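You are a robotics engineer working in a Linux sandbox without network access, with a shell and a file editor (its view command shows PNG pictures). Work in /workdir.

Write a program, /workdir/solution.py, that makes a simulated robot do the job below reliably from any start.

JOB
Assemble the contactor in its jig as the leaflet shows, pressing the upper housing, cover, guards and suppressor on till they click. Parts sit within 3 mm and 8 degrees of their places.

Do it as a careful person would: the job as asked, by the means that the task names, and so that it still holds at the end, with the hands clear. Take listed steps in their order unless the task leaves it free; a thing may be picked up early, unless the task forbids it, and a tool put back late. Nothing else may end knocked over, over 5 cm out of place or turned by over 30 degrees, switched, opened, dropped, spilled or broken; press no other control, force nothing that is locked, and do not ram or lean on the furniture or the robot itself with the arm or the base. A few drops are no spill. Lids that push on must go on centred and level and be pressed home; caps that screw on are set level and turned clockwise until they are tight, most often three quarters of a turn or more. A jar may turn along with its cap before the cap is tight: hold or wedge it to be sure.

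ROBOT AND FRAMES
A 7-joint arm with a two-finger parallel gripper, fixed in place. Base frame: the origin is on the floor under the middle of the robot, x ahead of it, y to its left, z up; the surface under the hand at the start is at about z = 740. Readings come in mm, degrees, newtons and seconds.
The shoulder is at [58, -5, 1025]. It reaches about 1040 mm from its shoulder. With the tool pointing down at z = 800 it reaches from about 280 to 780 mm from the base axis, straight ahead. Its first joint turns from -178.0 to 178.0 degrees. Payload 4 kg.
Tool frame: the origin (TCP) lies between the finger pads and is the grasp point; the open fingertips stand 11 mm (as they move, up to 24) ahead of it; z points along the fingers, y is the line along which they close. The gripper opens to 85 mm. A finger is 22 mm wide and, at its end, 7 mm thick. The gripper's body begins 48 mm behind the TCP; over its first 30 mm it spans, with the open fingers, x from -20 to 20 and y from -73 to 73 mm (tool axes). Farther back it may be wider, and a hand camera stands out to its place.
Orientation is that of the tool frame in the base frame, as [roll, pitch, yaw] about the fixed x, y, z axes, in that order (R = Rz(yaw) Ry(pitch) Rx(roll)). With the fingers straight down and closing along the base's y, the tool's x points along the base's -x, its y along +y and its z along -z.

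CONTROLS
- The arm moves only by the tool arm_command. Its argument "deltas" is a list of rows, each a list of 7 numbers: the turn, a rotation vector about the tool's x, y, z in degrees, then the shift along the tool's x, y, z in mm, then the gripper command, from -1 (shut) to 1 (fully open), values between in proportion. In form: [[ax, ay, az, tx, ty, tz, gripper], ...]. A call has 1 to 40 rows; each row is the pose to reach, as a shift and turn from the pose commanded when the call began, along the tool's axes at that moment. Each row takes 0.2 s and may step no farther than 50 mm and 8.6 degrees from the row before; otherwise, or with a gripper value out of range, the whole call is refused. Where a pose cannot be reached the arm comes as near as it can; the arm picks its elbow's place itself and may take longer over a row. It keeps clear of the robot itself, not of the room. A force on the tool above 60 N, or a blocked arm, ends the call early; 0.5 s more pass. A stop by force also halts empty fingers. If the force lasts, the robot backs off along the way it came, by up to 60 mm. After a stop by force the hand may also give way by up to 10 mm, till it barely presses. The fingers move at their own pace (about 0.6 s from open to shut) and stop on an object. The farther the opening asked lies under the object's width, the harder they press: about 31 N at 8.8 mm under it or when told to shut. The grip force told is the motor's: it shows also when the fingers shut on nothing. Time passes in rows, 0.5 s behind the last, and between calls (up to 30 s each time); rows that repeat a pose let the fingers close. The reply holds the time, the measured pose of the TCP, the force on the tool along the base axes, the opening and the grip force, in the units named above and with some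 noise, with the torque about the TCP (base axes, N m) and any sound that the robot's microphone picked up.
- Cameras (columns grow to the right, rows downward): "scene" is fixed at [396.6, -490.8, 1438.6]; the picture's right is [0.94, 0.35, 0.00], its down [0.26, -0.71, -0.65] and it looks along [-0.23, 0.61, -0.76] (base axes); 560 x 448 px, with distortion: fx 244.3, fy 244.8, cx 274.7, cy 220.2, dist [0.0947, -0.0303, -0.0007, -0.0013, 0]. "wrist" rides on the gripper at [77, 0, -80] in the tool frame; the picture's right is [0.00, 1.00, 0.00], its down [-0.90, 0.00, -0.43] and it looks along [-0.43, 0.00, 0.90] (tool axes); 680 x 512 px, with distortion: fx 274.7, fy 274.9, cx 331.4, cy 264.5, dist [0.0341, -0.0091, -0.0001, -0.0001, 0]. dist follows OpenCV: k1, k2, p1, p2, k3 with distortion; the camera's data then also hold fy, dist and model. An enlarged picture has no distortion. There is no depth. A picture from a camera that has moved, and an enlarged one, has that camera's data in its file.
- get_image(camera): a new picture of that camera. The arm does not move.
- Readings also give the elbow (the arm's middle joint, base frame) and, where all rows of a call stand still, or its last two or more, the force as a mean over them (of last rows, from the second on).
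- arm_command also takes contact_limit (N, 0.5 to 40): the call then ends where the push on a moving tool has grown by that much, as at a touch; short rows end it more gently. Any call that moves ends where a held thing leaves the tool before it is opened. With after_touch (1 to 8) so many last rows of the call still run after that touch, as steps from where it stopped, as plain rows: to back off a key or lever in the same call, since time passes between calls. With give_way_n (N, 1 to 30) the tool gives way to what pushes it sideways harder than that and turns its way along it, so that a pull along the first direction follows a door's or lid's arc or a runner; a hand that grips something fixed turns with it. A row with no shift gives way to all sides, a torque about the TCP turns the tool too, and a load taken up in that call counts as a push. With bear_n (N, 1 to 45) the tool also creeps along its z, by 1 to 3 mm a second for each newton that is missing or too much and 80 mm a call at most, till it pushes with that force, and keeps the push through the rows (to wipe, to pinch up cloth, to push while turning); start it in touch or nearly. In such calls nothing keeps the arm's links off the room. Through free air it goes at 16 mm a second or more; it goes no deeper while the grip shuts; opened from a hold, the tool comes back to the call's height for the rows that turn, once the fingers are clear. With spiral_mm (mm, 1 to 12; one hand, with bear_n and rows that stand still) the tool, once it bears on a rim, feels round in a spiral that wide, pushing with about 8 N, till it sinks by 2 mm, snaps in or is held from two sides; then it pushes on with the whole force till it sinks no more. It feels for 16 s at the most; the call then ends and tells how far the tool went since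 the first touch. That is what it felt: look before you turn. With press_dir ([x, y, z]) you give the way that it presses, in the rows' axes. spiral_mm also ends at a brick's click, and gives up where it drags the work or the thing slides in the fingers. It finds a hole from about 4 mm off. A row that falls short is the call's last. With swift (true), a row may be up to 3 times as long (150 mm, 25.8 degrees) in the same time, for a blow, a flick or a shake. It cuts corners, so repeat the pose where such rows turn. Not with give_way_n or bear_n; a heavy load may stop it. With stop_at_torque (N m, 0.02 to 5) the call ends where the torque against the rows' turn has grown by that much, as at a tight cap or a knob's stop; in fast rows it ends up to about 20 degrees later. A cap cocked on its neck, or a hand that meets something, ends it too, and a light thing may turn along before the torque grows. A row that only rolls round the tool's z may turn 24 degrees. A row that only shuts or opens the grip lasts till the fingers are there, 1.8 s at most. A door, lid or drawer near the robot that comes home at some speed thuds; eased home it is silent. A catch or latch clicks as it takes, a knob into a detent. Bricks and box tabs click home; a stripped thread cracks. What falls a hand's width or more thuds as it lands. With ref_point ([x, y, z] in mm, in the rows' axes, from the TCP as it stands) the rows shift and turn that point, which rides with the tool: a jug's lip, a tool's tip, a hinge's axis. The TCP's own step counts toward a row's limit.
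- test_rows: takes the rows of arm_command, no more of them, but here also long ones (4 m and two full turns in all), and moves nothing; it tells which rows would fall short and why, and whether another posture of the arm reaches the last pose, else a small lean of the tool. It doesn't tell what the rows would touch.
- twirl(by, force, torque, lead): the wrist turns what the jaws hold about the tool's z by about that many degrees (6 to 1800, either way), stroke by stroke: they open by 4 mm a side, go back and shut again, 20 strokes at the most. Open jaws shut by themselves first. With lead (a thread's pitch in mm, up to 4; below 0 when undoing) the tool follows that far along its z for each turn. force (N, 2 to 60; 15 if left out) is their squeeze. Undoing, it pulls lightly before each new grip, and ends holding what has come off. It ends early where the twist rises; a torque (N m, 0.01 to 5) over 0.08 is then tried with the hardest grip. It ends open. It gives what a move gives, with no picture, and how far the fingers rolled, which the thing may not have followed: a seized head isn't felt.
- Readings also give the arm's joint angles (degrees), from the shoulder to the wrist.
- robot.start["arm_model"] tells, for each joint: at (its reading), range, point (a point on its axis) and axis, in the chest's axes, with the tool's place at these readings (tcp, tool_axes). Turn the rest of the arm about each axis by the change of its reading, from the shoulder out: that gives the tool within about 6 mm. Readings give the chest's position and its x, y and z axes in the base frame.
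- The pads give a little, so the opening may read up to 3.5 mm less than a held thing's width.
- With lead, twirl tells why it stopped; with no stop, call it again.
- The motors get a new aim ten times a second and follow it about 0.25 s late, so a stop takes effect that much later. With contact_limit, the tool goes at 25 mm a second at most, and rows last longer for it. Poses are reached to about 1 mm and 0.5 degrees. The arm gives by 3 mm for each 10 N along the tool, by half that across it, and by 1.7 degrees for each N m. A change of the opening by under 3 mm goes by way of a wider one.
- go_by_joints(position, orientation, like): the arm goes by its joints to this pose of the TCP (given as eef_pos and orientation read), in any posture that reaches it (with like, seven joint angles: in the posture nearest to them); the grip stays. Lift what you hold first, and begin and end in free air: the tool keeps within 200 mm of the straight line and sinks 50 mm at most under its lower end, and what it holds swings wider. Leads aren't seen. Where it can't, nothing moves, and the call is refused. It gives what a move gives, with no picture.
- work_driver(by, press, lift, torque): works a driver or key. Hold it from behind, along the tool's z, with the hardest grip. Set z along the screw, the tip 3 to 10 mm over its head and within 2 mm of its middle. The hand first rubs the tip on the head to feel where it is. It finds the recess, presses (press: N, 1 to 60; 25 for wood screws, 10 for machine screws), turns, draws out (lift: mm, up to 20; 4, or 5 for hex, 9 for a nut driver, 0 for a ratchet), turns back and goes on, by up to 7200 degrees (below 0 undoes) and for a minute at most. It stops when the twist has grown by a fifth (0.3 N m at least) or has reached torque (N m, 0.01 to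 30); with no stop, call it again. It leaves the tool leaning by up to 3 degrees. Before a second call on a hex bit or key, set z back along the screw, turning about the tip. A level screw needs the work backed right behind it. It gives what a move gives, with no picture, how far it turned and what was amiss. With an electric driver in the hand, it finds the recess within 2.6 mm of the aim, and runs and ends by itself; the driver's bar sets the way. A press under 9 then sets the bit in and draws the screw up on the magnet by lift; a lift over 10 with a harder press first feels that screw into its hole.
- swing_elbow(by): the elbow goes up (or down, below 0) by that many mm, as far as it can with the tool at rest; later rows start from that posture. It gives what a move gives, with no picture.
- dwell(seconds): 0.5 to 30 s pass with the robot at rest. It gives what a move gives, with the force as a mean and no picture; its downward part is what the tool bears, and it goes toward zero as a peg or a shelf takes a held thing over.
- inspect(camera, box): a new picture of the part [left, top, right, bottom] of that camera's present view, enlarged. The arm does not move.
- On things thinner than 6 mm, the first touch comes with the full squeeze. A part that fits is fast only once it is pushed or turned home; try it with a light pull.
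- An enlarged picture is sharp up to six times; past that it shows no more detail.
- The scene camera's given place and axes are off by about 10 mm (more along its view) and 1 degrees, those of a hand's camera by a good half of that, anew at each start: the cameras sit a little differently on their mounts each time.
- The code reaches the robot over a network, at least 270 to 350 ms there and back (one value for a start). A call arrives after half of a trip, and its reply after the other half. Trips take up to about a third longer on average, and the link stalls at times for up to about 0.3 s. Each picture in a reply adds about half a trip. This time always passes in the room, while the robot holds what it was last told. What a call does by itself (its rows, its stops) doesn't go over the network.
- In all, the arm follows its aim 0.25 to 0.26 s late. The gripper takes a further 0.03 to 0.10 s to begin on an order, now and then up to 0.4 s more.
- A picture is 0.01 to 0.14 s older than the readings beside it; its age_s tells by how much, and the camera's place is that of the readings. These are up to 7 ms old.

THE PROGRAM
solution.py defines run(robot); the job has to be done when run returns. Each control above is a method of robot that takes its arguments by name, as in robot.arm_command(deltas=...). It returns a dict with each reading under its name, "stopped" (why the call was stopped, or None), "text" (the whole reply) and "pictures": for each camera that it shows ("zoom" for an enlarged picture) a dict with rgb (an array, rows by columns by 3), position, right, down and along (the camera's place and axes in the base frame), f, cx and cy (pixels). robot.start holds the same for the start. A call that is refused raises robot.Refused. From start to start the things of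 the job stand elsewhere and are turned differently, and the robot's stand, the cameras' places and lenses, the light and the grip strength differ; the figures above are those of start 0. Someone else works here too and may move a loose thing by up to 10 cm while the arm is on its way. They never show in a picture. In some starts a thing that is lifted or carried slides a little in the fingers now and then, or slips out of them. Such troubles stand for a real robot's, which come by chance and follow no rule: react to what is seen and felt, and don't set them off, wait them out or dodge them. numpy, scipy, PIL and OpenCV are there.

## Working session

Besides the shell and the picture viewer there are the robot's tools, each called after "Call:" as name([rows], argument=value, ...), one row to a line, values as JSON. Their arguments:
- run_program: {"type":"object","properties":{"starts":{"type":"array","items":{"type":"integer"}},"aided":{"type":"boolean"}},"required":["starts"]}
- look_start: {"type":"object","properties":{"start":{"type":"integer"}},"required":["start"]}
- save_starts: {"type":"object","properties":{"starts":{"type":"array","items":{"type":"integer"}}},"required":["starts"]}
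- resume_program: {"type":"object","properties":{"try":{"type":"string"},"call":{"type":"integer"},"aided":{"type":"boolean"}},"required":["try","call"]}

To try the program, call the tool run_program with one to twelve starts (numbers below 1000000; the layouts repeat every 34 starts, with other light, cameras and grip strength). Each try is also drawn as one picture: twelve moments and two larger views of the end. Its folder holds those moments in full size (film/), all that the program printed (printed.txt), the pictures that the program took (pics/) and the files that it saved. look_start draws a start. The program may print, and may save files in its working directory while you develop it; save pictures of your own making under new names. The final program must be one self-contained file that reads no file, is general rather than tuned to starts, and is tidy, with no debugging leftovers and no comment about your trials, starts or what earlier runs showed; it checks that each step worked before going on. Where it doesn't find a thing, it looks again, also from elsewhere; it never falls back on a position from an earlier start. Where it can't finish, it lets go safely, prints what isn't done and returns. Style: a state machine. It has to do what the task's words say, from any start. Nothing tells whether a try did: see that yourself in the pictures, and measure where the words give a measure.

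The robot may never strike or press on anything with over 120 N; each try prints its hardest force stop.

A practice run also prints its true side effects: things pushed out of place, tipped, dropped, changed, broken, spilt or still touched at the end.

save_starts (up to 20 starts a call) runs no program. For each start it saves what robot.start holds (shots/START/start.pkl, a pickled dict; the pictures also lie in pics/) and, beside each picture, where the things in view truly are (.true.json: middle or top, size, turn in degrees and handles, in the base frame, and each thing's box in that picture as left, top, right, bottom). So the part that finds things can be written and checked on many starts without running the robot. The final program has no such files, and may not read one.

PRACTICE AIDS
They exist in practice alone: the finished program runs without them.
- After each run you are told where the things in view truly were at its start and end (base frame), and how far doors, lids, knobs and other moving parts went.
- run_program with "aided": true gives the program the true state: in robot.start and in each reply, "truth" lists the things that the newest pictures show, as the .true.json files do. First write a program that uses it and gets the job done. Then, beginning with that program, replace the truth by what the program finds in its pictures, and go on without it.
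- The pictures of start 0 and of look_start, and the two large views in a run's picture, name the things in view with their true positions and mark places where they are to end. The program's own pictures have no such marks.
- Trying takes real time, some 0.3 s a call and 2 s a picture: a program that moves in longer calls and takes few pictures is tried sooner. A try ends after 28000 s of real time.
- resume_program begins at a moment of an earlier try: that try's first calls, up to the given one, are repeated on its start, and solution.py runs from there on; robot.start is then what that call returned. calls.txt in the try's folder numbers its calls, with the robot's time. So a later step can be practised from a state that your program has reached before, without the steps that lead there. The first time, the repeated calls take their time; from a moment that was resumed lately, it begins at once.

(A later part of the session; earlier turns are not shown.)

```bash
cd /workdir && cat src/3_vision.py
```

```text
# ---------------------------------------------------------------- measuring in pictures

# Per colour: the middle and the spread of log brightness, log red/green and log green/blue, against the table.
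COLOURS = np.array([[-1.9, 0.0, 0.0, 0.75, 0.25, 0.25], [-0.6, -0.05, -0.08, 0.3, 0.09, 0.1],
                    [0.0, 0.0, 0.02, 0.25, 0.07, 0.08], [-0.2, 0.03, 0.2, 0.35, 0.07, 0.09],
                    [-0.6, 0.55, 0.6, 0.6, 0.25, 0.4], [-0.35, 0.13, 0.8, 0.5, 0.11, 0.45],
                    [-0.5, -0.8, 0.4, 0.6, 0.4, 0.25], [-0.9, -0.55, -0.6, 0.6, 0.35, 0.3]], np.float32)
ON_TABLE = (30, 30, 0.25, 0.25, 0.25, 30)       # how far a fit may stray: shifts, then turns
FREE = (30, 30, 30, 30, 30, 30)
FAINT_EDGE = 0.03
TABLE, TABLE_SLACK = 740.0, 5.0


class View:
    """One enlarged picture with the pose of the camera (x right, y down, z ahead) that took it."""

    def __init__(self, picture, camera, cast, hand=()):
        self.rgb, self.camera, self.hand = picture['rgb'], camera, list(hand)
        self.f, self.centre = picture['f'], np.array([picture['cx'], picture['cy']])
        self.size = np.array(self.rgb.shape[1::-1])
        self.log = np.log(cv2.GaussianBlur(self.rgb.astype(np.float32), (0, 0), 0.7) + 25)
        self.white = (cast * np.percentile(self.rgb[::4, ::4, 1], 85)).astype(np.float32)
        self._colours = None

    @property
    def eye(self):
        return self.camera[:3, 3]

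    def project(self, points):
        q = (points - self.eye) @ self.camera[:3, :3]
        return q[..., :2] / np.maximum(q[..., 2:], 1) * self.f + self.centre

    def shows(self, points, margin=3):
        uv = self.project(points)
        return np.all((uv > margin) & (uv < self.size - 1 - margin), -1)

    def scale(self, point):
        """Pixels per mm at a point."""
        return self.f / max((point - self.eye) @ self.camera[:3, 2], 1)

    def on_level(self, uv, z):
        ray = np.concatenate([(uv - self.centre) / self.f, np.ones(np.shape(uv)[:-1] + (1,))], -1)
        ray = ray @ self.camera[:3, :3].T
        return self.eye + ray * (z - self.eye[2]) / ray[..., 2:]

    def sample(self, image, points):
        uv = self.project(points).astype(np.float32).reshape(len(points), -1, 2)
        values = cv2.remap(image, uv[..., 0], uv[..., 1], cv2.INTER_LINEAR, borderMode=cv2.BORDER_REPLICATE)
        return values.reshape(points.shape[:-1] + image.shape[2:])

    def likeness(self, rgb):
        """How much each pixel looks like each colour, from 0 to 1 (colours first)."""
        c = np.log((rgb + 6) / self.white)
        features = np.stack([c[..., 1], c[..., 0] - c[..., 1], c[..., 1] - c[..., 2]], -1)
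        return np.stack([np.exp(-0.5 * np.square(np.square((features - k[:3]) / k[3:]).sum(-1) / 2.5))
                         for k in COLOURS])

    @property
    def colours(self):
        if self._colours is None:
            self._colours = self.likeness(cv2.GaussianBlur(self.rgb.astype(np.float32), (0, 0), 0.8))
        return self._colours


def hidden(view, points, blockers):
    out = ~view.shows(points)
    rays = unit(points - view.eye)
    for shape, T in view.hand + list(blockers):
        centre = apply(T, shape.middle) - view.eye
        near = ~out & (centre @ centre - np.square(rays @ centre) < (shape.radius + 1) ** 2)
        if near.any():
            back = inv(T)
            out[near] = shape.hides(apply(back, points[near]), apply(back, view.eye), 0.1)
    return out


def visible_edges(view, shape, T, blockers=(), every=1):
    """Points on the edges in sight: place, direction, direction across (as seen) and weight."""
    eye = apply(inv(T), view.eye)
    point, along, a, b, bevel, wire = (v[::every] for v in (shape.edge, shape.along, shape.face_a,
                                                            shape.face_b, shape.bevel, shape.wire))
    sight = unit(eye - point)
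    across = np.cross(sight, along)
    foreshortening = np.linalg.norm(across, axis=1)
    across = unit(across)
    facing_a, facing_b = (sight * a).sum(1), (sight * b).sum(1)
    outline = facing_a * facing_b < 0
    out_a, out_b = (across * a).sum(1), (across * b).sum(1)
    cut = np.where(outline, np.where(np.abs(out_a) < np.abs(out_b), out_a, out_b), (out_a + out_b) / 2)
    seen = (foreshortening > 0.35) & ((np.maximum(facing_a, facing_b) > 0.1) | (wire != 0))
    seen[seen] = ~shape.hides((point + 0.25 * (a + b))[seen], eye)
    point = apply(T, point + (wire - bevel * cut)[:, None] * across)
    seen[seen] = ~hidden(view, (point + 0.5 * (a + b) @ T[:3, :3].T)[seen], blockers)
    weight = np.where(outline | (np.abs(a - b).sum(1) == 0), 1.0, 0.3) * foreshortening
    return point[seen], along[seen] @ T[:3, :3].T, across[seen] @ T[:3, :3].T, weight[seen]


def visible_spots(view, shape, T, blockers=(), every=1):
    """Points on the faces in sight: place, colour and weight."""
    eye = apply(inv(T), view.eye)
    point, normal = shape.spot[::every], shape.spot_normal[::every]
    facing = (unit(eye - point) * normal).sum(1)
    point = point + 0.3 * normal
    seen = facing > 0.25
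    seen[seen] = ~shape.hides(point[seen], eye)
    point = apply(T, point)
    seen[seen] = ~hidden(view, point[seen], blockers)
    return point[seen], shape.spot_colour[::every][seen], facing[seen]


class Edges:
    """The steps in brightness or colour that a picture has near each visible edge of a model."""

    def __init__(self, view, shape, T, reach, blockers=()):
        self.point, along, self.across, self.weight = visible_edges(view, shape, T, blockers)
        self.pixel = 1 / view.scale(apply(T, shape.middle))
        step = max(0.6 * self.pixel, reach / 20)
        count = int(reach / step) + 3
        self.offset = np.zeros((len(self.point), 2 * count - 3))
        self.strength = self.offset.copy()
        if not len(self.point):
            return
        offsets = np.arange(-count, count + 1) * step
        lengthwise = np.linspace(-0.4, 0.4, 3) * shape.pitch
        grid = (self.point[:, None, None] + offsets[:, None, None] * self.across[:, None, None]
                + lengthwise[:, None] * along[:, None, None])
        profile = view.sample(view.log, grid).mean(2)
        slope = np.sqrt(np.square(profile[:, 2:] - profile[:, :-2]).mean(2))
        before, here, after = slope[:, :-2], slope[:, 1:-1], slope[:, 2:]
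        peak = (here >= before) & (here > after) & (here > FAINT_EDGE / 2)
        fraction = 0.5 * (before - after) / np.minimum(before - 2 * here + after, -1e-9)
        self.offset = offsets[2:-2] + np.clip(fraction, -0.5, 0.5) * step
        self.strength = np.where(peak, here / (here + 2 * FAINT_EDGE), 0)

    def nearest(self, expected, spread):
        """The likeliest step for each point: its offset and how much it counts."""
        merit = self.strength * np.exp(-0.5 * np.square((self.offset - expected[:, None]) / spread))
        rows, best = np.arange(len(merit)), merit.argmax(1)
        return self.offset[rows, best], merit[rows, best] * self.weight

    def jacobian(self, about):
        return np.c_[self.across, np.cross(self.point - about, self.across)]


def stiffness(slack, axes):
    """The weight that holds a twist near zero, from its slack along and about the given axes."""
    rotate = np.kron(np.eye(2), axes)
    return rotate @ np.diag(1 / np.square(np.r_[slack[:3], np.radians(slack[3:])])) @ rotate.T


def fit(views, shape, T, slack=ON_TABLE, axes=np.eye(3), blockers=(), reach=2.5, anchor=None):
    """Draw the pose T onto the edges in the pictures; slack tells how far it may stray from the anchor."""
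    anchor = T if anchor is None else anchor
    prior = stiffness(slack, axes)
    for reach in (reach, reach / 2, reach / 3):
        about = apply(T, shape.middle)
        found = [Edges(view, shape, T, max(reach, 2.5 / view.scale(about)), blockers) for view in views]
        if sum(len(edges.point) for edges in found) < 10:
            break
        strayed = np.r_[about - apply(anchor, shape.middle), np.radians(turn_between(anchor, T))]
        twist = np.zeros(6)
        for share in (0.7, 0.5, 0.35, 0.25):
            left, right = prior.copy(), -prior @ strayed
            for edges in found:
                J, spread = edges.jacobian(about), max(share * reach, 0.2, 0.8 * edges.pixel)
                offset, weight = edges.nearest(J @ twist, spread)
                left += J.T * weight @ J / (4 * spread ** 2)
                right += J.T * weight @ offset / (4 * spread ** 2)
            twist = np.linalg.solve(left, right)
        T = twisted(T, twist, about)
    return T


def agreement(view, shape, T, blockers=()):
    """How well the picture bears out the edges and the colours of a model, from 0 to 1 each."""
    spread = max(0.35, 1.0 / view.scale(apply(T, shape.middle)))
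    edges = Edges(view, shape, T, 3 * spread, blockers)
    if len(edges.point) < 10:
        return 0.0, 0.0
    edge = edges.nearest(np.zeros(len(edges.point)), spread)[1].sum() / edges.weight.sum()
    if shape.see_through:
        edge = min(1.0, 1.45 * edge)        # thin bright wire shows only part of its edges
    point, colour, weight = visible_spots(view, shape, T, blockers)
    if len(point) < 4:
        return edge, edge
    u, v = view.project(point).round().astype(int).T
    like = view.colours[colour, v, u] * weight
    shares = [(like[colour == c].sum(), weight[colour == c].sum()) for c in set(colour)]
    return edge, sum(a / b ** 0.5 for a, b in shares) / sum(b ** 0.5 for _, b in shares)


def search(view, shape, poses, within, blockers=(), keep=3):
    """Slide the model over the picture in each of the poses; the best few, as (score, shift in pixels, pose)."""
    centre = np.mean([apply(T, shape.middle) for T in poses], 0)
    cell = float(np.clip(shape.radius / 22, 0.7, 1.6))
    zoom = min(1.0, 1 / (cell * view.scale(centre)))
    slide = int(within * view.scale(centre) * zoom) + 1
    half = slide + int(1.5 * (shape.radius + 8) * view.scale(centre) * zoom)
    origin = view.project(centre) - half / zoom
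    warp = np.array([[zoom, 0, -zoom * origin[0]], [0, zoom, -zoom * origin[1]]])
    rgb = cv2.warpAffine(cv2.GaussianBlur(view.rgb, (0, 0), 0.45 / zoom), warp, (2 * half + 1,) * 2,
                         borderMode=cv2.BORDER_REPLICATE).astype(np.float32)
    log = np.log(rgb + 25)
    gx, gy = cv2.Sobel(log, -1, 1, 0) / 4, cv2.Sobel(log, -1, 0, 1) / 4
    total = np.sqrt((gx * gx + gy * gy).mean(2)) + 1e-6
    maps = []
    for angle in np.arange(12) * math.pi / 12:
        part = np.sqrt(np.square(gx * math.cos(angle) + gy * math.sin(angle)).mean(2))
        strength = (part / total) ** 8 * total ** 2 / (total ** 2 + (3 * FAINT_EDGE) ** 2)
        maps.append(cv2.GaussianBlur(strength, (0, 0), 0.8) * 1.3)
    windows = sliding_window_view(np.concatenate([maps, view.likeness(rgb)]), (2 * slide + 1,) * 2, (1, 2))
    found = []
    for T in poses:
        point, along, _, weight = visible_edges(view, shape, T, blockers, 2)
        if len(point) < 8:
            continue
        run = view.project(point + along) - view.project(point)
        layer = np.round(np.arctan2(run[:, 0], -run[:, 1]) * 12 / math.pi).astype(int) % 12
        weight = weight / weight.sum()
        spot, colour, facing = visible_spots(view, shape, T, blockers, 2)
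        if len(spot):
            point, layer = np.r_[point, spot], np.r_[layer, 12 + colour]
            facing = facing / np.sqrt(np.bincount(colour, facing)[colour])
            weight = np.r_[0.6 * weight, 0.4 * facing / facing.sum()]
        corner = np.round((view.project(point) - origin) * zoom).astype(int) - slide
        u, v = np.clip(corner, 0, windows.shape[1] - 1).T
        score = np.tensordot(weight.astype(np.float32), windows[layer, v, u], 1)
        v, u = np.unravel_index(score.argmax(), score.shape)
        found.append((float(score[v, u]), (np.array([u, v]) - slide) / zoom, T))
    return sorted(found, key=lambda f: -f[0])[:keep]


def slid(view, shape, T, shift):
    """The pose T, moved level so that its picture moves by shift."""
    centre = apply(T, shape.middle)
    return shifted(T, view.on_level(view.project(centre) + shift, centre[2]) - centre)


def calibrate(shots, mount, jig):
    """The camera's mount on the tool and the jig's pose, from pictures of the jig: (tool pose, view) each."""
    corners = np.array(list(itertools.product((-50, 50), (-40, 40), (10, 20))), float)
    sightings = []
    for tool, view in shots:
        view.camera = tool @ mount
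        found = search(view, JIG, [jig], 32)
        if found:
            T = fit([view], JIG, fit([view], JIG, slid(view, JIG, jig, found[0][1]), FREE, reach=4), FREE, reach=1.5)
            if agreement(view, JIG, T)[0] > 0.33:
                sightings.append((tool, apply(inv(view.camera) @ T, corners)))
    if len(sightings) < 4:
        return None

    def poses(x):
        return mount @ pose(x[:3], *x[3:6]), pose((*jig[:2, 3] + x[6:8], TABLE + x[8]), rz=heading(jig[:, 0]) + x[9])

    def misfit(x):
        on_tool, T = poses(x)
        expected = np.array([apply(inv(tool @ on_tool) @ T, corners) for tool, _ in sightings])
        seen = np.array([points for _, points in sightings])
        return np.r_[(np.cross(unit(seen), expected) / 0.3).ravel() / 2, x / [8, 8, 8, 2, 2, 2, 30, 30, TABLE_SLACK, 10]]

    best = least_squares(misfit, np.zeros(10), loss='soft_l1')
    return (*poses(best.x), 0.6 * math.sqrt(3 * np.mean(np.square(best.fun[:-10]))))


def covered(view, bodies, level, grow=3):
    """A mask of the picture: where the bodies or the fingers hide the table."""
    pixels = np.stack(np.meshgrid(*(np.arange(2, n, 5) for n in view.size)), -1)
    mask = hidden(view, view.on_level(pixels, level + 0.5).reshape(-1, 3), bodies).reshape(pixels.shape[:2])
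    return cv2.resize(cv2.dilate(mask.astype(np.uint8), np.ones((grow, grow), np.uint8)), view.size) > 0


def peaks(image, width, floor, apart, most):
    """The highest spots of an image, smoothed over width, that lie apart from each other."""
    image = cv2.GaussianBlur(image.astype(np.float32), (0, 0), width / 2.5)
    found = []
    while len(found) < most and image.max() > floor:
        v, u = np.unravel_index(image.argmax(), image.shape)
        found.append(np.array([u, v], float))
        cv2.circle(image, (int(u), int(v)), int(apart), 0, -1)
    return found


def clues(view, kind, level, free, by_colour):
    """Places where a part may lie: patches of its colour, or else anything that stands out."""
    scale = view.scale(view.on_level(view.size / 2, level))
    if by_colour:
        found = peaks(view.colours[kind.colour] * free, scale * kind.colour_area ** 0.5, 0.2,
                      scale * kind.shape.radius * 0.8, 10)
    else:
        gx, gy = cv2.Sobel(view.log, -1, 1, 0) / 4, cv2.Sobel(view.log, -1, 0, 1) / 4
        steps = np.sqrt((gx * gx + gy * gy).mean(2)) > 1.5 * FAINT_EDGE
        found = peaks(steps * free, scale * 28, 0.05, scale * 24, 8)
    return [view.on_level(uv, level + kind.shape.bounds[1, 2] * 0.6) for uv in found]


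def grade(views, shape, T, blockers=()):
    return float(np.mean([np.dot(agreement(view, shape, T, blockers), (0.7, 0.3)) for view in views]))


def match(view, kind, poses, within, blockers=(), keep=2):
    """The best sighting of a part that lies level in about one of the poses."""
    best = Thing(kind, poses[0])
    for score, shift, T in search(view, kind.shape, poses, within, blockers, keep):
        if score > 0.3:
            T = fit([view], kind.shape, slid(view, kind.shape, T, shift), blockers=blockers)
            best = max(best, Thing(kind, T, grade([view], kind.shape, T, blockers)), key=lambda thing: thing.score)
    return best


def lying(kind, place, level, rests, step=15):
    """Poses of a part in the given rests, turned every way, with its middle over a place."""
    poses = [turn @ kind.rests[rest] for rest in rests for turn in kind.turns(step, rest)]
    return [shifted(T, np.r_[place[:2] - apply(T, kind.shape.middle)[:2], level]) for T in poses]


def in_sight(view, thing):
    return not hidden(view, apply(thing.pose, thing.kind.shape.corners.reshape(-1, 3)), ()).any()


def sightings(view, kind, level, free, by_colour, rests):
    """All that may be a part of this kind in the free part of a picture."""
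    found = [match(view, kind, lying(kind, place, level, rests), 0.5 * kind.shape.radius + 5)
             for place in clues(view, kind, level, free, by_colour)]
    return [thing for thing in found
            if in_sight(view, thing) and free[tuple(view.project(thing.middle)[::-1].astype(int))]]


def find_jig(view):
    """The jig's pose in a wide picture, found from its yellow label; None if it is not there."""
    best, label = (0.4, None), (0, 43, 0)
    for uv in peaks(view.colours[BRASS], 12, 0.1, 30, 12):
        place = np.r_[view.on_level(uv, TABLE + 10)[:2], TABLE]
        if norm(place[:2]) < 900:
            poses = [pose(place, rz=yaw) @ pose(label) for yaw in range(0, 360, 6)]
            for _, shift, T in search(view, JIG, poses, 30, keep=1):
                T = fit([view], JIG, slid(view, JIG, T, shift), (30, 30, 10, 0.3, 0.3, 30), reach=5)
                best = max(best, (grade([view], JIG, T), T), key=lambda found: found[0])
    return best[1]
```

```bash
cd /workdir && cat src/4_bench.py src/5_plan.py
```

```text
# ---------------------------------------------------------------- the bench and the order of work

@dataclass(frozen=True)
class Step:
    """One part to put in: the step whose part takes it (None: the jig) and its seat in that part's frame."""
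    kind: Kind
    host: int | None
    seat: np.ndarray
    entry: float            # how far above the seat the part meets the first rim
    click: bool = False


def step(name, host, xyz, entry, turn=0, click=False):
    return Step(KINDS[name], host, pose(xyz, rz=turn), entry, click)


STEPS = [step('lower housing', None, (0, 0, 10), 10), step('core', 0, (0, 0, 3), 43), step('coil', 1, (0, 0, 10), 20),
         step('spring', 2, (0, 0, 19), 4), step('carrier', 0, (0, 0, 38), 8), step('upper housing', 0, (0, 0, 34), 45, click=True),
         *(step('terminal', 5, (27 * side, y * side, 24), 6, 90 - 90 * side) for side in (1, -1) for y in POLES),
         *(step('bridge', 4, (0, y, 25), 8) for y in POLES),
         step('cover', 5, (0, 0, 30), 10, click=True),
         *(step('guard', 5, (35.5 * side, 0, 30), 11, click=True) for side in (1, -1)),
         step('suppressor', 15, (0, 0, 25), 5, click=True)]

WORK_AREA = np.array([[-480, -420], [396, 330]])        # in the jig's frame
SURVEY_ORDER = ('guard', 'suppressor', 'upper housing', 'lower housing', 'carrier', 'terminal', 'bridge', 'coil',
                'cover', 'core', 'spring')


def sure(thing):
    return thing.score > 0.56


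def relocate(views, thing, level, blockers):
    """Measure a part afresh, in close pictures of the place where it was seen."""
    kind, view = thing.kind, views[-1]
    turns = range(0, 360, 30) if kind.shape.see_through else (-8, -4, 0, 4, 8)
    near = [twisted(thing.pose, np.r_[0, 0, 0, 0, 0, math.radians(a)], thing.middle) for a in turns]
    found = match(view, kind, near, 7, blockers)
    if not sure(found):
        found = match(view, kind, lying(kind, thing.middle, level, range(len(kind.rests))), 14, blockers, 4)
    return found


class Bench:
    """What is known of the table: its fixtures, the loose parts and the parts that are in place."""

    def __init__(self, jig):
        self.jig, self.level = jig, jig[2, 3]
        self.fixtures = [(JIG, jig), (LONG_RACK, jig @ pose((265, -50, 0))), (SHORT_RACK, jig @ pose((0, 120, 0))),
                         (LEAFLET, jig @ pose((0, 185, 0)))]
        self.seated, self.sighted = [], []

    def find_leaflet(self, view):
        shape, T = self.fixtures[-1]
        for _, shift, T in search(view, shape, [T @ pose(rz=a) for a in range(-8, 9)], 50, keep=1):
            self.fixtures[-1] = shape, slid(view, shape, T, shift)

    def needed(self, kind):
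        return sum(step.kind is kind for step in STEPS[len(self.seated):])

    def loose(self, kind=None):
        """The likeliest sightings, as many of each kind as are still needed."""
        kinds = [kind] if kind else KINDS.values()
        return [t for kind in kinds for t in [t for t in self.sighted if t.kind is kind][:self.needed(kind)]]

    def missing(self, kind):
        return self.needed(kind) - sum(sure(thing) for thing in self.loose(kind))

    def fixed(self):
        return self.fixtures + [thing.body for thing in self.seated]

    def bodies(self, but=None):
        return self.fixed() + [thing.body for thing in self.loose() if thing is not but]

    def add(self, things):
        """Take in sightings; of two that claim the same room, the better one stays."""
        kept = []
        for thing in sorted(self.sighted + things, key=lambda thing: -thing.score):
            if thing.score > 0.3 and not any(thing.overlaps(other) for other in kept):
                kept.append(thing)
        self.sighted = kept

    def forget(self, thing):
        self.sighted = [other for other in self.sighted if other is not thing]

    def doubt(self, view):
        """Drop the sightings that a new picture does not bear out."""
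        for thing in list(self.sighted):
            if in_sight(view, thing):
                self.forget(thing)
                if sure(thing):
                    self.add([t for t in [match(view, thing.kind, [thing.pose], 4)] if sure(t)])

    def read(self, views):
        """Look through pictures for the parts that are missing: upright ones first, then fallen ones."""
        areas = []
        for view in views:
            pixels = np.stack(np.meshgrid(*(np.arange(n) for n in view.size)), -1)
            place = apply(inv(self.jig), view.on_level(pixels, self.level))[..., :2]
            areas.append(np.all((place > WORK_AREA[0]) & (place < WORK_AREA[1]), -1)
                         & ~covered(view, self.fixed(), self.level))
        for upright, by_colour in itertools.product((True, False), (True, False)):
            for kind in (KINDS[name] for name in SURVEY_ORDER):
                for view, area in zip(views, areas):
                    if self.missing(kind) and not (by_colour and kind.colour == PLAIN):
                        free = area & ~covered(view, [thing.body for thing in self.sighted if sure(thing)], self.level)
                        rests = [0] if upright else range(1, len(kind.rests))
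                        self.add(sightings(view, kind, self.level, free, by_colour, rests))

    @property
    def step(self):
        return STEPS[len(self.seated)]

    def host(self):
        return self.fixtures[0] if self.step.host is None else self.seated[self.step.host].body

    def seat(self):
        """Where the next part goes."""
        return self.host()[1] @ self.step.seat

    def measure_host(self, view, blockers):
        """Follow the part that is to take the next one, as it may have shifted within its play."""
        if self.step.host is not None:
            host = self.seated[self.step.host]
            blockers = blockers + [body for body in self.fixed() if body[1] is not host.pose]
            host.pose = fit([view], *host.body, (0.5, 0.5, 0.1, 0.1, 0.1, 0.6), blockers=blockers, reach=1.5)

    def top(self):
        """The height of the assembly."""
        return max(apply(T, shape.bounds)[:, 2].max() for shape, T in [self.fixtures[0]] + [t.body for t in self.seated])

    def clearings(self, thing):
        """The three roomiest places on the table that lie handy to the arm."""
        skins = np.concatenate([apply(T, shape.skin[::25])[:, :2] for shape, T in self.bodies(but=thing)])
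        places = [apply(self.jig, (x, y, 0)) for x in range(-280, 281, 20) for y in range(-220, 101, 20)]
        merits = [min(np.linalg.norm(skins - p[:2], axis=1).min(), 80 + thing.kind.shape.radius)
                  - 0.25 * abs(norm(p[:2]) - 510) - 0.03 * norm(p - thing.middle) for p in places]
        chosen = []
        for i in np.argsort(merits)[::-1]:
            if all(norm(places[i] - other) > 90 for other in chosen):
                chosen.append(places[i])
        return chosen[:3]


# ---------------------------------------------------------------- the hand's room and reach

DOWN = pose(rx=180)
SHOULDER, WRIST_TO_TCP = np.array([58.0, 0.0, 1025.0]), 309.5
UPPER_ARM, FOREARM = 420.8, 314.4
WIDEST = 85.0
SAFE_HEIGHT = 58            # above the table: clear of every loose part


def tool_pose(place, yaw, pitch=0):
    """The tool pointing down with its camera toward yaw; pitch swings the fingers to the camera's side."""
    return pose(place, rz=yaw) @ DOWN @ pose(ry=pitch)


def wrist_of(T):
    return T[..., :3, 3] - WRIST_TO_TCP * T[..., :3, 2] - SHOULDER


def yaw_of(T):
    return math.degrees(math.atan2(T[1, 0] + T[0, 1], T[0, 0] - T[1, 1]))


def twist_of(T):
    """The yaw of a tool pose, counted from the arm's own direction."""
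    return wrap(yaw_of(T) - heading(wrist_of(T)))


def swing_of(T):
    """The lean of a tool pose, as a level rotation vector."""
    axis = np.array([T[1, 2], -T[0, 2], 0])
    return unit(axis) * math.atan2(norm(axis), -T[2, 2])


def reachable(T, spare=0.0):
    wrist = wrist_of(T)
    span = norm(wrist)
    if not 265 + spare < span < 722 - spare or math.hypot(*wrist[:2]) < 250 + spare:
        return False
    drop = math.acos((span ** 2 + FOREARM ** 2 - UPPER_ARM ** 2) / (2 * span * FOREARM)) - math.asin(wrist[2] / span)
    forearm = np.r_[unit(wrist[:2]) * math.cos(drop), -math.sin(drop)]
    return forearm @ T[:3, 2] > math.cos(math.radians(105)) and abs(twist_of(T)) < 166 - spare / 3


def between(A, B, pitch=40.0, sweep=7.5):
    """Poses on the straight way from A to B, turning the way round that the wrist allows."""
    swing_a, swing_b = swing_of(A), swing_of(B)
    yaw_a, yaw_b = twist_of(A) + heading(wrist_of(A)), twist_of(B) + heading(wrist_of(B))
    turn = abs(yaw_b - yaw_a) + math.degrees(norm(swing_b - swing_a))
    count = max(1, math.ceil(norm(B[:3, 3] - A[:3, 3]) / pitch), math.ceil(turn / sweep))
    poses = []
    for t in np.arange(1, count + 1) / count:
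        T = tool_pose(A[:3, 3] + t * (B[:3, 3] - A[:3, 3]), yaw_a + t * (yaw_b - yaw_a))
        poses.append(twisted(T, np.r_[0, 0, 0, swing_a + t * (swing_b - swing_a)], T[:3, 3]))
    return poses


def hand_boxes(shut, opened):
    """The room that one half (y > 0) of the hand sweeps between two openings, as low and high corners."""
    tip, out = fingertip(shut), opened / 2
    return np.array([[(-11, shut / 2, tip - 38), (11, out + 7, tip)],
                     [(-8, shut / 2, tip - 50), (8, out + 13, tip - 7.5)],
                     [(-17, 0, -50), (17, out + 36, fingertip(opened) - 30)],
                     [(-24, 0, -80), (24, max(out + 36, 50), -44)],
                     [(-52, 0, -WRIST_TO_TCP), (52, 62, -74)],
                     [(20, 0, -110), (99, 26, -66)],
                     [(-74, 0, -200), (114, 30, -84)]], float)


def box_corners(boxes):
    """The outer corners of both halves of the hand."""
    return np.stack([boxes[:, [0, 0, 1, 1] * 2, 0], boxes[:, [1] * 8, 1] * ([1] * 4 + [-1] * 4),
                     boxes[:, [0, 1] * 4, 2]], -1).reshape(-1, 3)


class Obstacles:
    """The skins of things on the table, for telling how near the hand comes to them."""

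    def __init__(self, bodies, level):
        self.level = level
        self.skins = [apply(T, shape.skin).astype(np.float32) for shape, T in bodies]
        self.doubt = [8.0 if shape is LEAFLET else 0.0 for shape, _ in bodies]
        self.middles = np.array([apply(T, shape.middle) for shape, T in bodies])
        self.radii = np.array([shape.radius for shape, _ in bodies])

    @staticmethod
    def _gaps(points, boxes):
        points = np.array([points[:, 0], np.abs(points[:, 1]), points[:, 2]])
        outside = np.maximum(np.maximum(boxes[:, 0, :, None] - points, points - boxes[:, 1, :, None]), 0)
        return np.sqrt(np.square(outside).sum(1).min(0))

    def clearance(self, T, boxes, enough=4.0, every=1):
        """The least distance from the boxes of the hand to the table or a thing; no more than enough."""
        least = min(enough, apply(T, box_corners(boxes))[:, 2].min() - self.level)
        back, boxes = inv(T).astype(np.float32), boxes.astype(np.float32)
        gaps = self._gaps(apply(back, self.middles), boxes) - self.radii - self.doubt
        for i in np.argsort(gaps):
            if least <= 0 or gaps[i] > least:
                break
            points = self.skins[i][::every] @ back[:3, :3].T + back[:3, 3]
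            points = points[points[:, 2] < boxes[:, 1, 2].max() + self.doubt[i] + least]
            if len(points):
                least = min(least, float(self._gaps(points, boxes).min()) - self.doubt[i])
        return least


def route(start, goal, obstacles, boxes):
    """Poses from start to goal: up, across at the lowest height that is free, and down again."""
    def in_reach(T):
        wrist = wrist_of(T)
        radius = math.hypot(*wrist[:2])
        allowed = np.clip(radius, 255, math.sqrt(max(722 ** 2 - wrist[2] ** 2, 0)))
        return shifted(T, np.r_[unit(wrist[:2]) * (allowed - radius), 0])

    def raised(T, floor):
        return in_reach(shifted(T, max(0, floor - apply(T, box_corners(boxes))[:, 2].min()) * UP))

    short = norm(goal[:2, 3] - start[:2, 3]) < 25 and norm(turn_between(start, goal)) < 15
    for height in ([0] if short else []) + list(range(SAFE_HEIGHT, 330, 15)):
        first, last = raised(start, obstacles.level + height), raised(goal, obstacles.level + height)
        margin = 10 if height else 4
        if all(obstacles.clearance(in_reach(T), boxes, margin, 3) >= margin for T in [first] + between(first, last, 20)):
            break
    stops = [start, first, *(in_reach(T) for T in between(first, last, 35, 7)), goal]
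    return [T for a, b in zip(stops, stops[1:]) if not np.allclose(a, b, atol=0.01) for T in between(a, b)] or [goal]


# ---------------------------------------------------------------- grasps and plans

@dataclass(eq=False)
class Grasp:
    tool: np.ndarray        # the tool's pose in the part's frame
    width: float
    cost: float


def pinches(kind, axis, angle, most):
    """The best ways to pinch a part along one of its axes, coming from one direction round that axis."""
    u, v = (k for k in range(3) if k != axis)
    stride = 2 if kind.shape.radius > 40 else 1
    filled = np.moveaxis(kind.filled, axis, 2)[::stride, ::stride]
    iu, iv = np.nonzero(filled.any(2))
    high = np.where(filled[iu, iv], kind.axes[axis] + 0.5, -99).max(1)
    low = np.where(filled[iu, iv], kind.axes[axis] - 0.5, 99).min(1)
    ahead, closing, cells = np.zeros(3), np.eye(3)[axis], np.zeros((len(iu), 3))
    ahead[[u, v]] = math.sin(math.radians(angle)), -math.cos(math.radians(angle))
    cells[:, u], cells[:, v] = kind.axes[u][iu * stride], kind.axes[v][iv * stride]
    side = np.cross(closing, ahead)
    depth, offset = cells @ ahead, (cells - kind.centre) @ side
    moments = np.c_[np.ones(len(depth)), depth, offset, depth ** 2, offset ** 2]
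    found = []
    for middle in np.arange(-12, 13) * 1.25 * stride:
        near, beside, under = (np.abs(offset - middle) < half for half in (20, 12.5, 10.5))
        if not under.any():
            continue
        tips = np.arange(depth[beside].min() + 2.5, min(depth[beside].max() + 3, depth[near].min() + 30), stride)
        swept = beside & (depth < tips[:, None] + 2 * stride - 0.1)
        outer, inner = np.where(swept, high, -99).max(1), np.where(swept, low, 99).min(1)
        sums = (under & (depth < tips[:, None]) & (high > outer[:, None] - 1.1) & (low < inner[:, None] + 1.1)) @ moments
        area, mean = sums[:, 0] * stride ** 2, sums[:, 1:] / np.maximum(sums[:, :1], 1)
        tall, broad = np.sqrt(12 * np.abs(mean[:, 2:] - mean[:, :2] ** 2) + 1).T
        cost = (12 / np.minimum(tall, 12) + 12 / np.minimum(broad, 14) + 30 / np.clip(area, 1, 120)
                + 0.1 * np.abs(mean[:, 1]) + 0.05 * np.abs(mean[:, 1] - middle) + 0.01 * (tips - tips[:1])
                + 0.15 * np.maximum(0, tips - mean[:, 0] - 8))
        found += [row for row in zip(cost, area, [middle] * len(tips), tips, inner, outer)
                  if row[1] >= 14 and 4 < row[5] - row[4] < 70]
    grasps = []
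    for cost, _, middle, tip, a, b in sorted(found)[:most]:
        T = np.eye(4)
        T[:3] = np.c_[side, closing, ahead,
                      closing * (a + b) / 2 + side * (kind.centre @ side + middle) + ahead * (tip - fingertip(b - a - 1))]
        grasps += [Grasp(T, b - a, cost), Grasp(T * [-1, -1, 1, 1], b - a, cost)]
    return grasps


class Grasps:
    """The grasps of a kind of part: those from above, or those from all round."""

    def __init__(self, kind, all_round):
        ways = (itertools.product(range(3), range(0, 360, 10), [40]) if all_round
                else itertools.product(range(2), (-20, -10, 0, 10, 20), [220]))
        self.all = [grasp for way in ways for grasp in pinches(kind, *way)]
        if kind.shape.see_through and not all_round:
            self.all += [Grasp(pose(rz=a) @ g.tool, g.width, g.cost) for a in (30, 60) for g in self.all[::2]]
        self.tools = np.array([g.tool for g in self.all])
        self.costs = np.array([g.cost for g in self.all])
        corners = {w: box_corners(hand_boxes(w, w + 12)) for w in {g.width for g in self.all}}
        self.corners = np.array([apply(g.tool, corners[g.width]) for g in self.all], np.float32)

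    def leans(self, T):
        return np.degrees(np.arccos(np.clip(-self.tools[:, :3, 2] @ T[2, :3], -1, 1)))

    def above_table(self, T, level):
        """Which grasps keep the hand off the table, and not too slanted, with the part in the pose T."""
        return ((self.corners @ T[2, :3].astype(np.float32)).min(1) + T[2, 3] > level + 1.9) & (self.leans(T) < 56)


grasps_of = functools.cache(Grasps)


@dataclass
class Plan:
    """How to move a part from where it lies to a goal: its seat, or a place on the table."""
    grasp: Grasp
    opening: float          # of the fingers as they come down
    goal: np.ndarray
    final: bool
    cost: float
    gap: float = 0.0        # how far above the seat the fingers have to let go


RELEASE = 6.0               # by how much the fingers open to let a part go in its seat
STANDOFF = 45.0             # from how far the hand comes straight at a part


def backed(T, by):
    return T @ pose((0, 0, -by))


def gripped(T, planned):
    """A part's pose T in the tool's frame, once the pads have centred and squared it as planned."""
    off = T @ inv(planned)
    return pose((off[0, 3], 0, off[2, 3]), ry=turn_between(planned, T)[1]) @ planned


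class Planner:
    """Finds the cheapest way to get a loose part nearer to the seat that is next."""

    def __init__(self, bench):
        self.bench, self.step, self.kind = bench, bench.step, bench.step.kind
        self.assembly = Obstacles(bench.fixed(), bench.level)
        self.seats = [bench.seat() @ twin for twin in self.kind.twins]
        self._seating = functools.cache(self._seating)
        self.obstacles = None

    def plan(self, thing, like=None, only_direct=False):
        """The best plan for a part, or None; an earlier plan for it is kept if it still serves."""
        self.obstacles = Obstacles(self.bench.bodies(but=thing), self.bench.level)
        if like and like.final and lean(thing.pose[:3, 2]) < 5:
            taking = self._taking(like.grasp, thing.pose)
            if taking and taking[1] >= like.opening:
                return like
        return self._direct(thing.pose) or (None if only_direct else self._detour(thing))

    def _taking(self, grasp, T):
        """The cost and the opening for a grasp of the part in the pose T on the table; None if it is barred."""
        tool = T @ grasp.tool
        if reachable(tool) and reachable(backed(tool, STANDOFF)) and reachable(shifted(tool, STANDOFF * UP)):
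            for extra, play in ((0, 14), (0.7, 9), (2, 6)):
                opening = min(grasp.width + play, WIDEST)
                room = self.obstacles.clearance(tool, hand_boxes(grasp.width, opening))
                if room > 1.3:
                    return extra + 0.3 * max(0, 3 - room) + (twist_of(tool) / 170) ** 4, opening
        return None

    def _seating(self, grasp):
        """The cost, goal and gap for putting the part into its seat with a grasp; None if it is barred."""
        boxes, options = hand_boxes(grasp.width, grasp.width + RELEASE), []
        for goal in self.seats:
            tool = goal @ grasp.tool
            if tool[2, 2] < -0.9 and reachable(tool) and reachable(shifted(tool, 70 * UP)):
                for gap in (0, 1.5, 3) if self.step.entry > 5 and not self.step.click else (0,):
                    room = self.assembly.clearance(shifted(tool, gap * UP), boxes)
                    if room > 0.9:
                        options.append(((twist_of(tool) / 150) ** 2 + 0.4 * gap + 1.2 * max(0, 2.5 - room), goal, gap))
                    if room > 2.5:
                        break
        return min(options, key=lambda option: option[0], default=None)

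    def _direct(self, T):
        """The plan that takes the part from the pose T straight to its seat."""
        grasps, best = grasps_of(self.kind, False), None
        costs = grasps.costs + 0.12 * grasps.leans(np.eye(4)) + 0.02 * grasps.leans(T)
        for i in sorted(np.flatnonzero(grasps.above_table(T, self.bench.level)), key=costs.item):
            if best and costs[i] >= best.cost - 0.15:
                break
            seating = reachable(T @ grasps.tools[i]) and self._seating(grasps.all[i])
            if seating and (best is None or costs[i] + seating[0] < best.cost):
                taking = self._taking(grasps.all[i], T)
                if taking and (best is None or costs[i] + seating[0] + taking[0] < best.cost):
                    best = Plan(grasps.all[i], taking[1], seating[1], True, costs[i] + seating[0] + taking[0], seating[2])
        return best

    def _stages(self, grasps):
        """The rests, sorted by the number of further turns that it takes to get the part upright from them."""
        fits = [[grasps.above_table(rest @ twin, 0) for twin in self.kind.twins[:2]] for rest in self.kind.rests]
        order = [0]
        for done in order:
            order += [i for i in range(len(fits)) if i not in order and any((fits[i][0] & f).any() for f in fits[done])]
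        return order

    def _detour(self, thing):
        """The plan that sets the part down where, and so that, it is easier to take."""
        grasps, T = grasps_of(self.kind, True), thing.pose
        clearings, here = self.bench.clearings(thing), grasps.above_table(T, self.bench.level)
        for rest in self._stages(grasps):
            options, best = [], None
            for twin in self.kind.twins[:1] if rest == 0 else self.kind.twins[:2]:
                lie = self.kind.rests[rest] @ twin
                costs = grasps.costs + (grasps.leans(T) / 35) ** 2 + (grasps.leans(lie) / 35) ** 2
                options += [(costs[i], grasps.all[i], lie) for i in np.flatnonzero(here & grasps.above_table(lie, 0))]
            for cost, grasp, lie in sorted(options, key=lambda option: option[0]):
                if best and cost >= best.cost - 0.5:
                    break
                taking = self._taking(grasp, T)
                if taking and (best is None or cost + taking[0] < best.cost - 0.3):
                    goal = self._putting(grasp, lie, clearings, rest == 0)
                    if goal is not None:
                        best = Plan(grasp, taking[1], goal, False, cost + taking[0])
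            if best:
                return best
        return None

    def _putting(self, grasp, lie, clearings, upright):
        """A pose on the table in which the part can be set down and, if upright, taken on to its seat."""
        for place in clearings:
            goals = [pose(place, rz=yaw) @ lie for yaw in range(0, 360, 30)]
            for goal in sorted(goals, key=lambda goal: abs(twist_of(goal @ grasp.tool))):
                tool = goal @ grasp.tool
                if (reachable(tool, 15) and reachable(backed(tool, STANDOFF), 15)
                        and self.obstacles.clearance(tool, hand_boxes(grasp.width, grasp.width + 20), 1.3) >= 1.3
                        and (not upright or self._direct(goal))):
                    return goal
        return None
```

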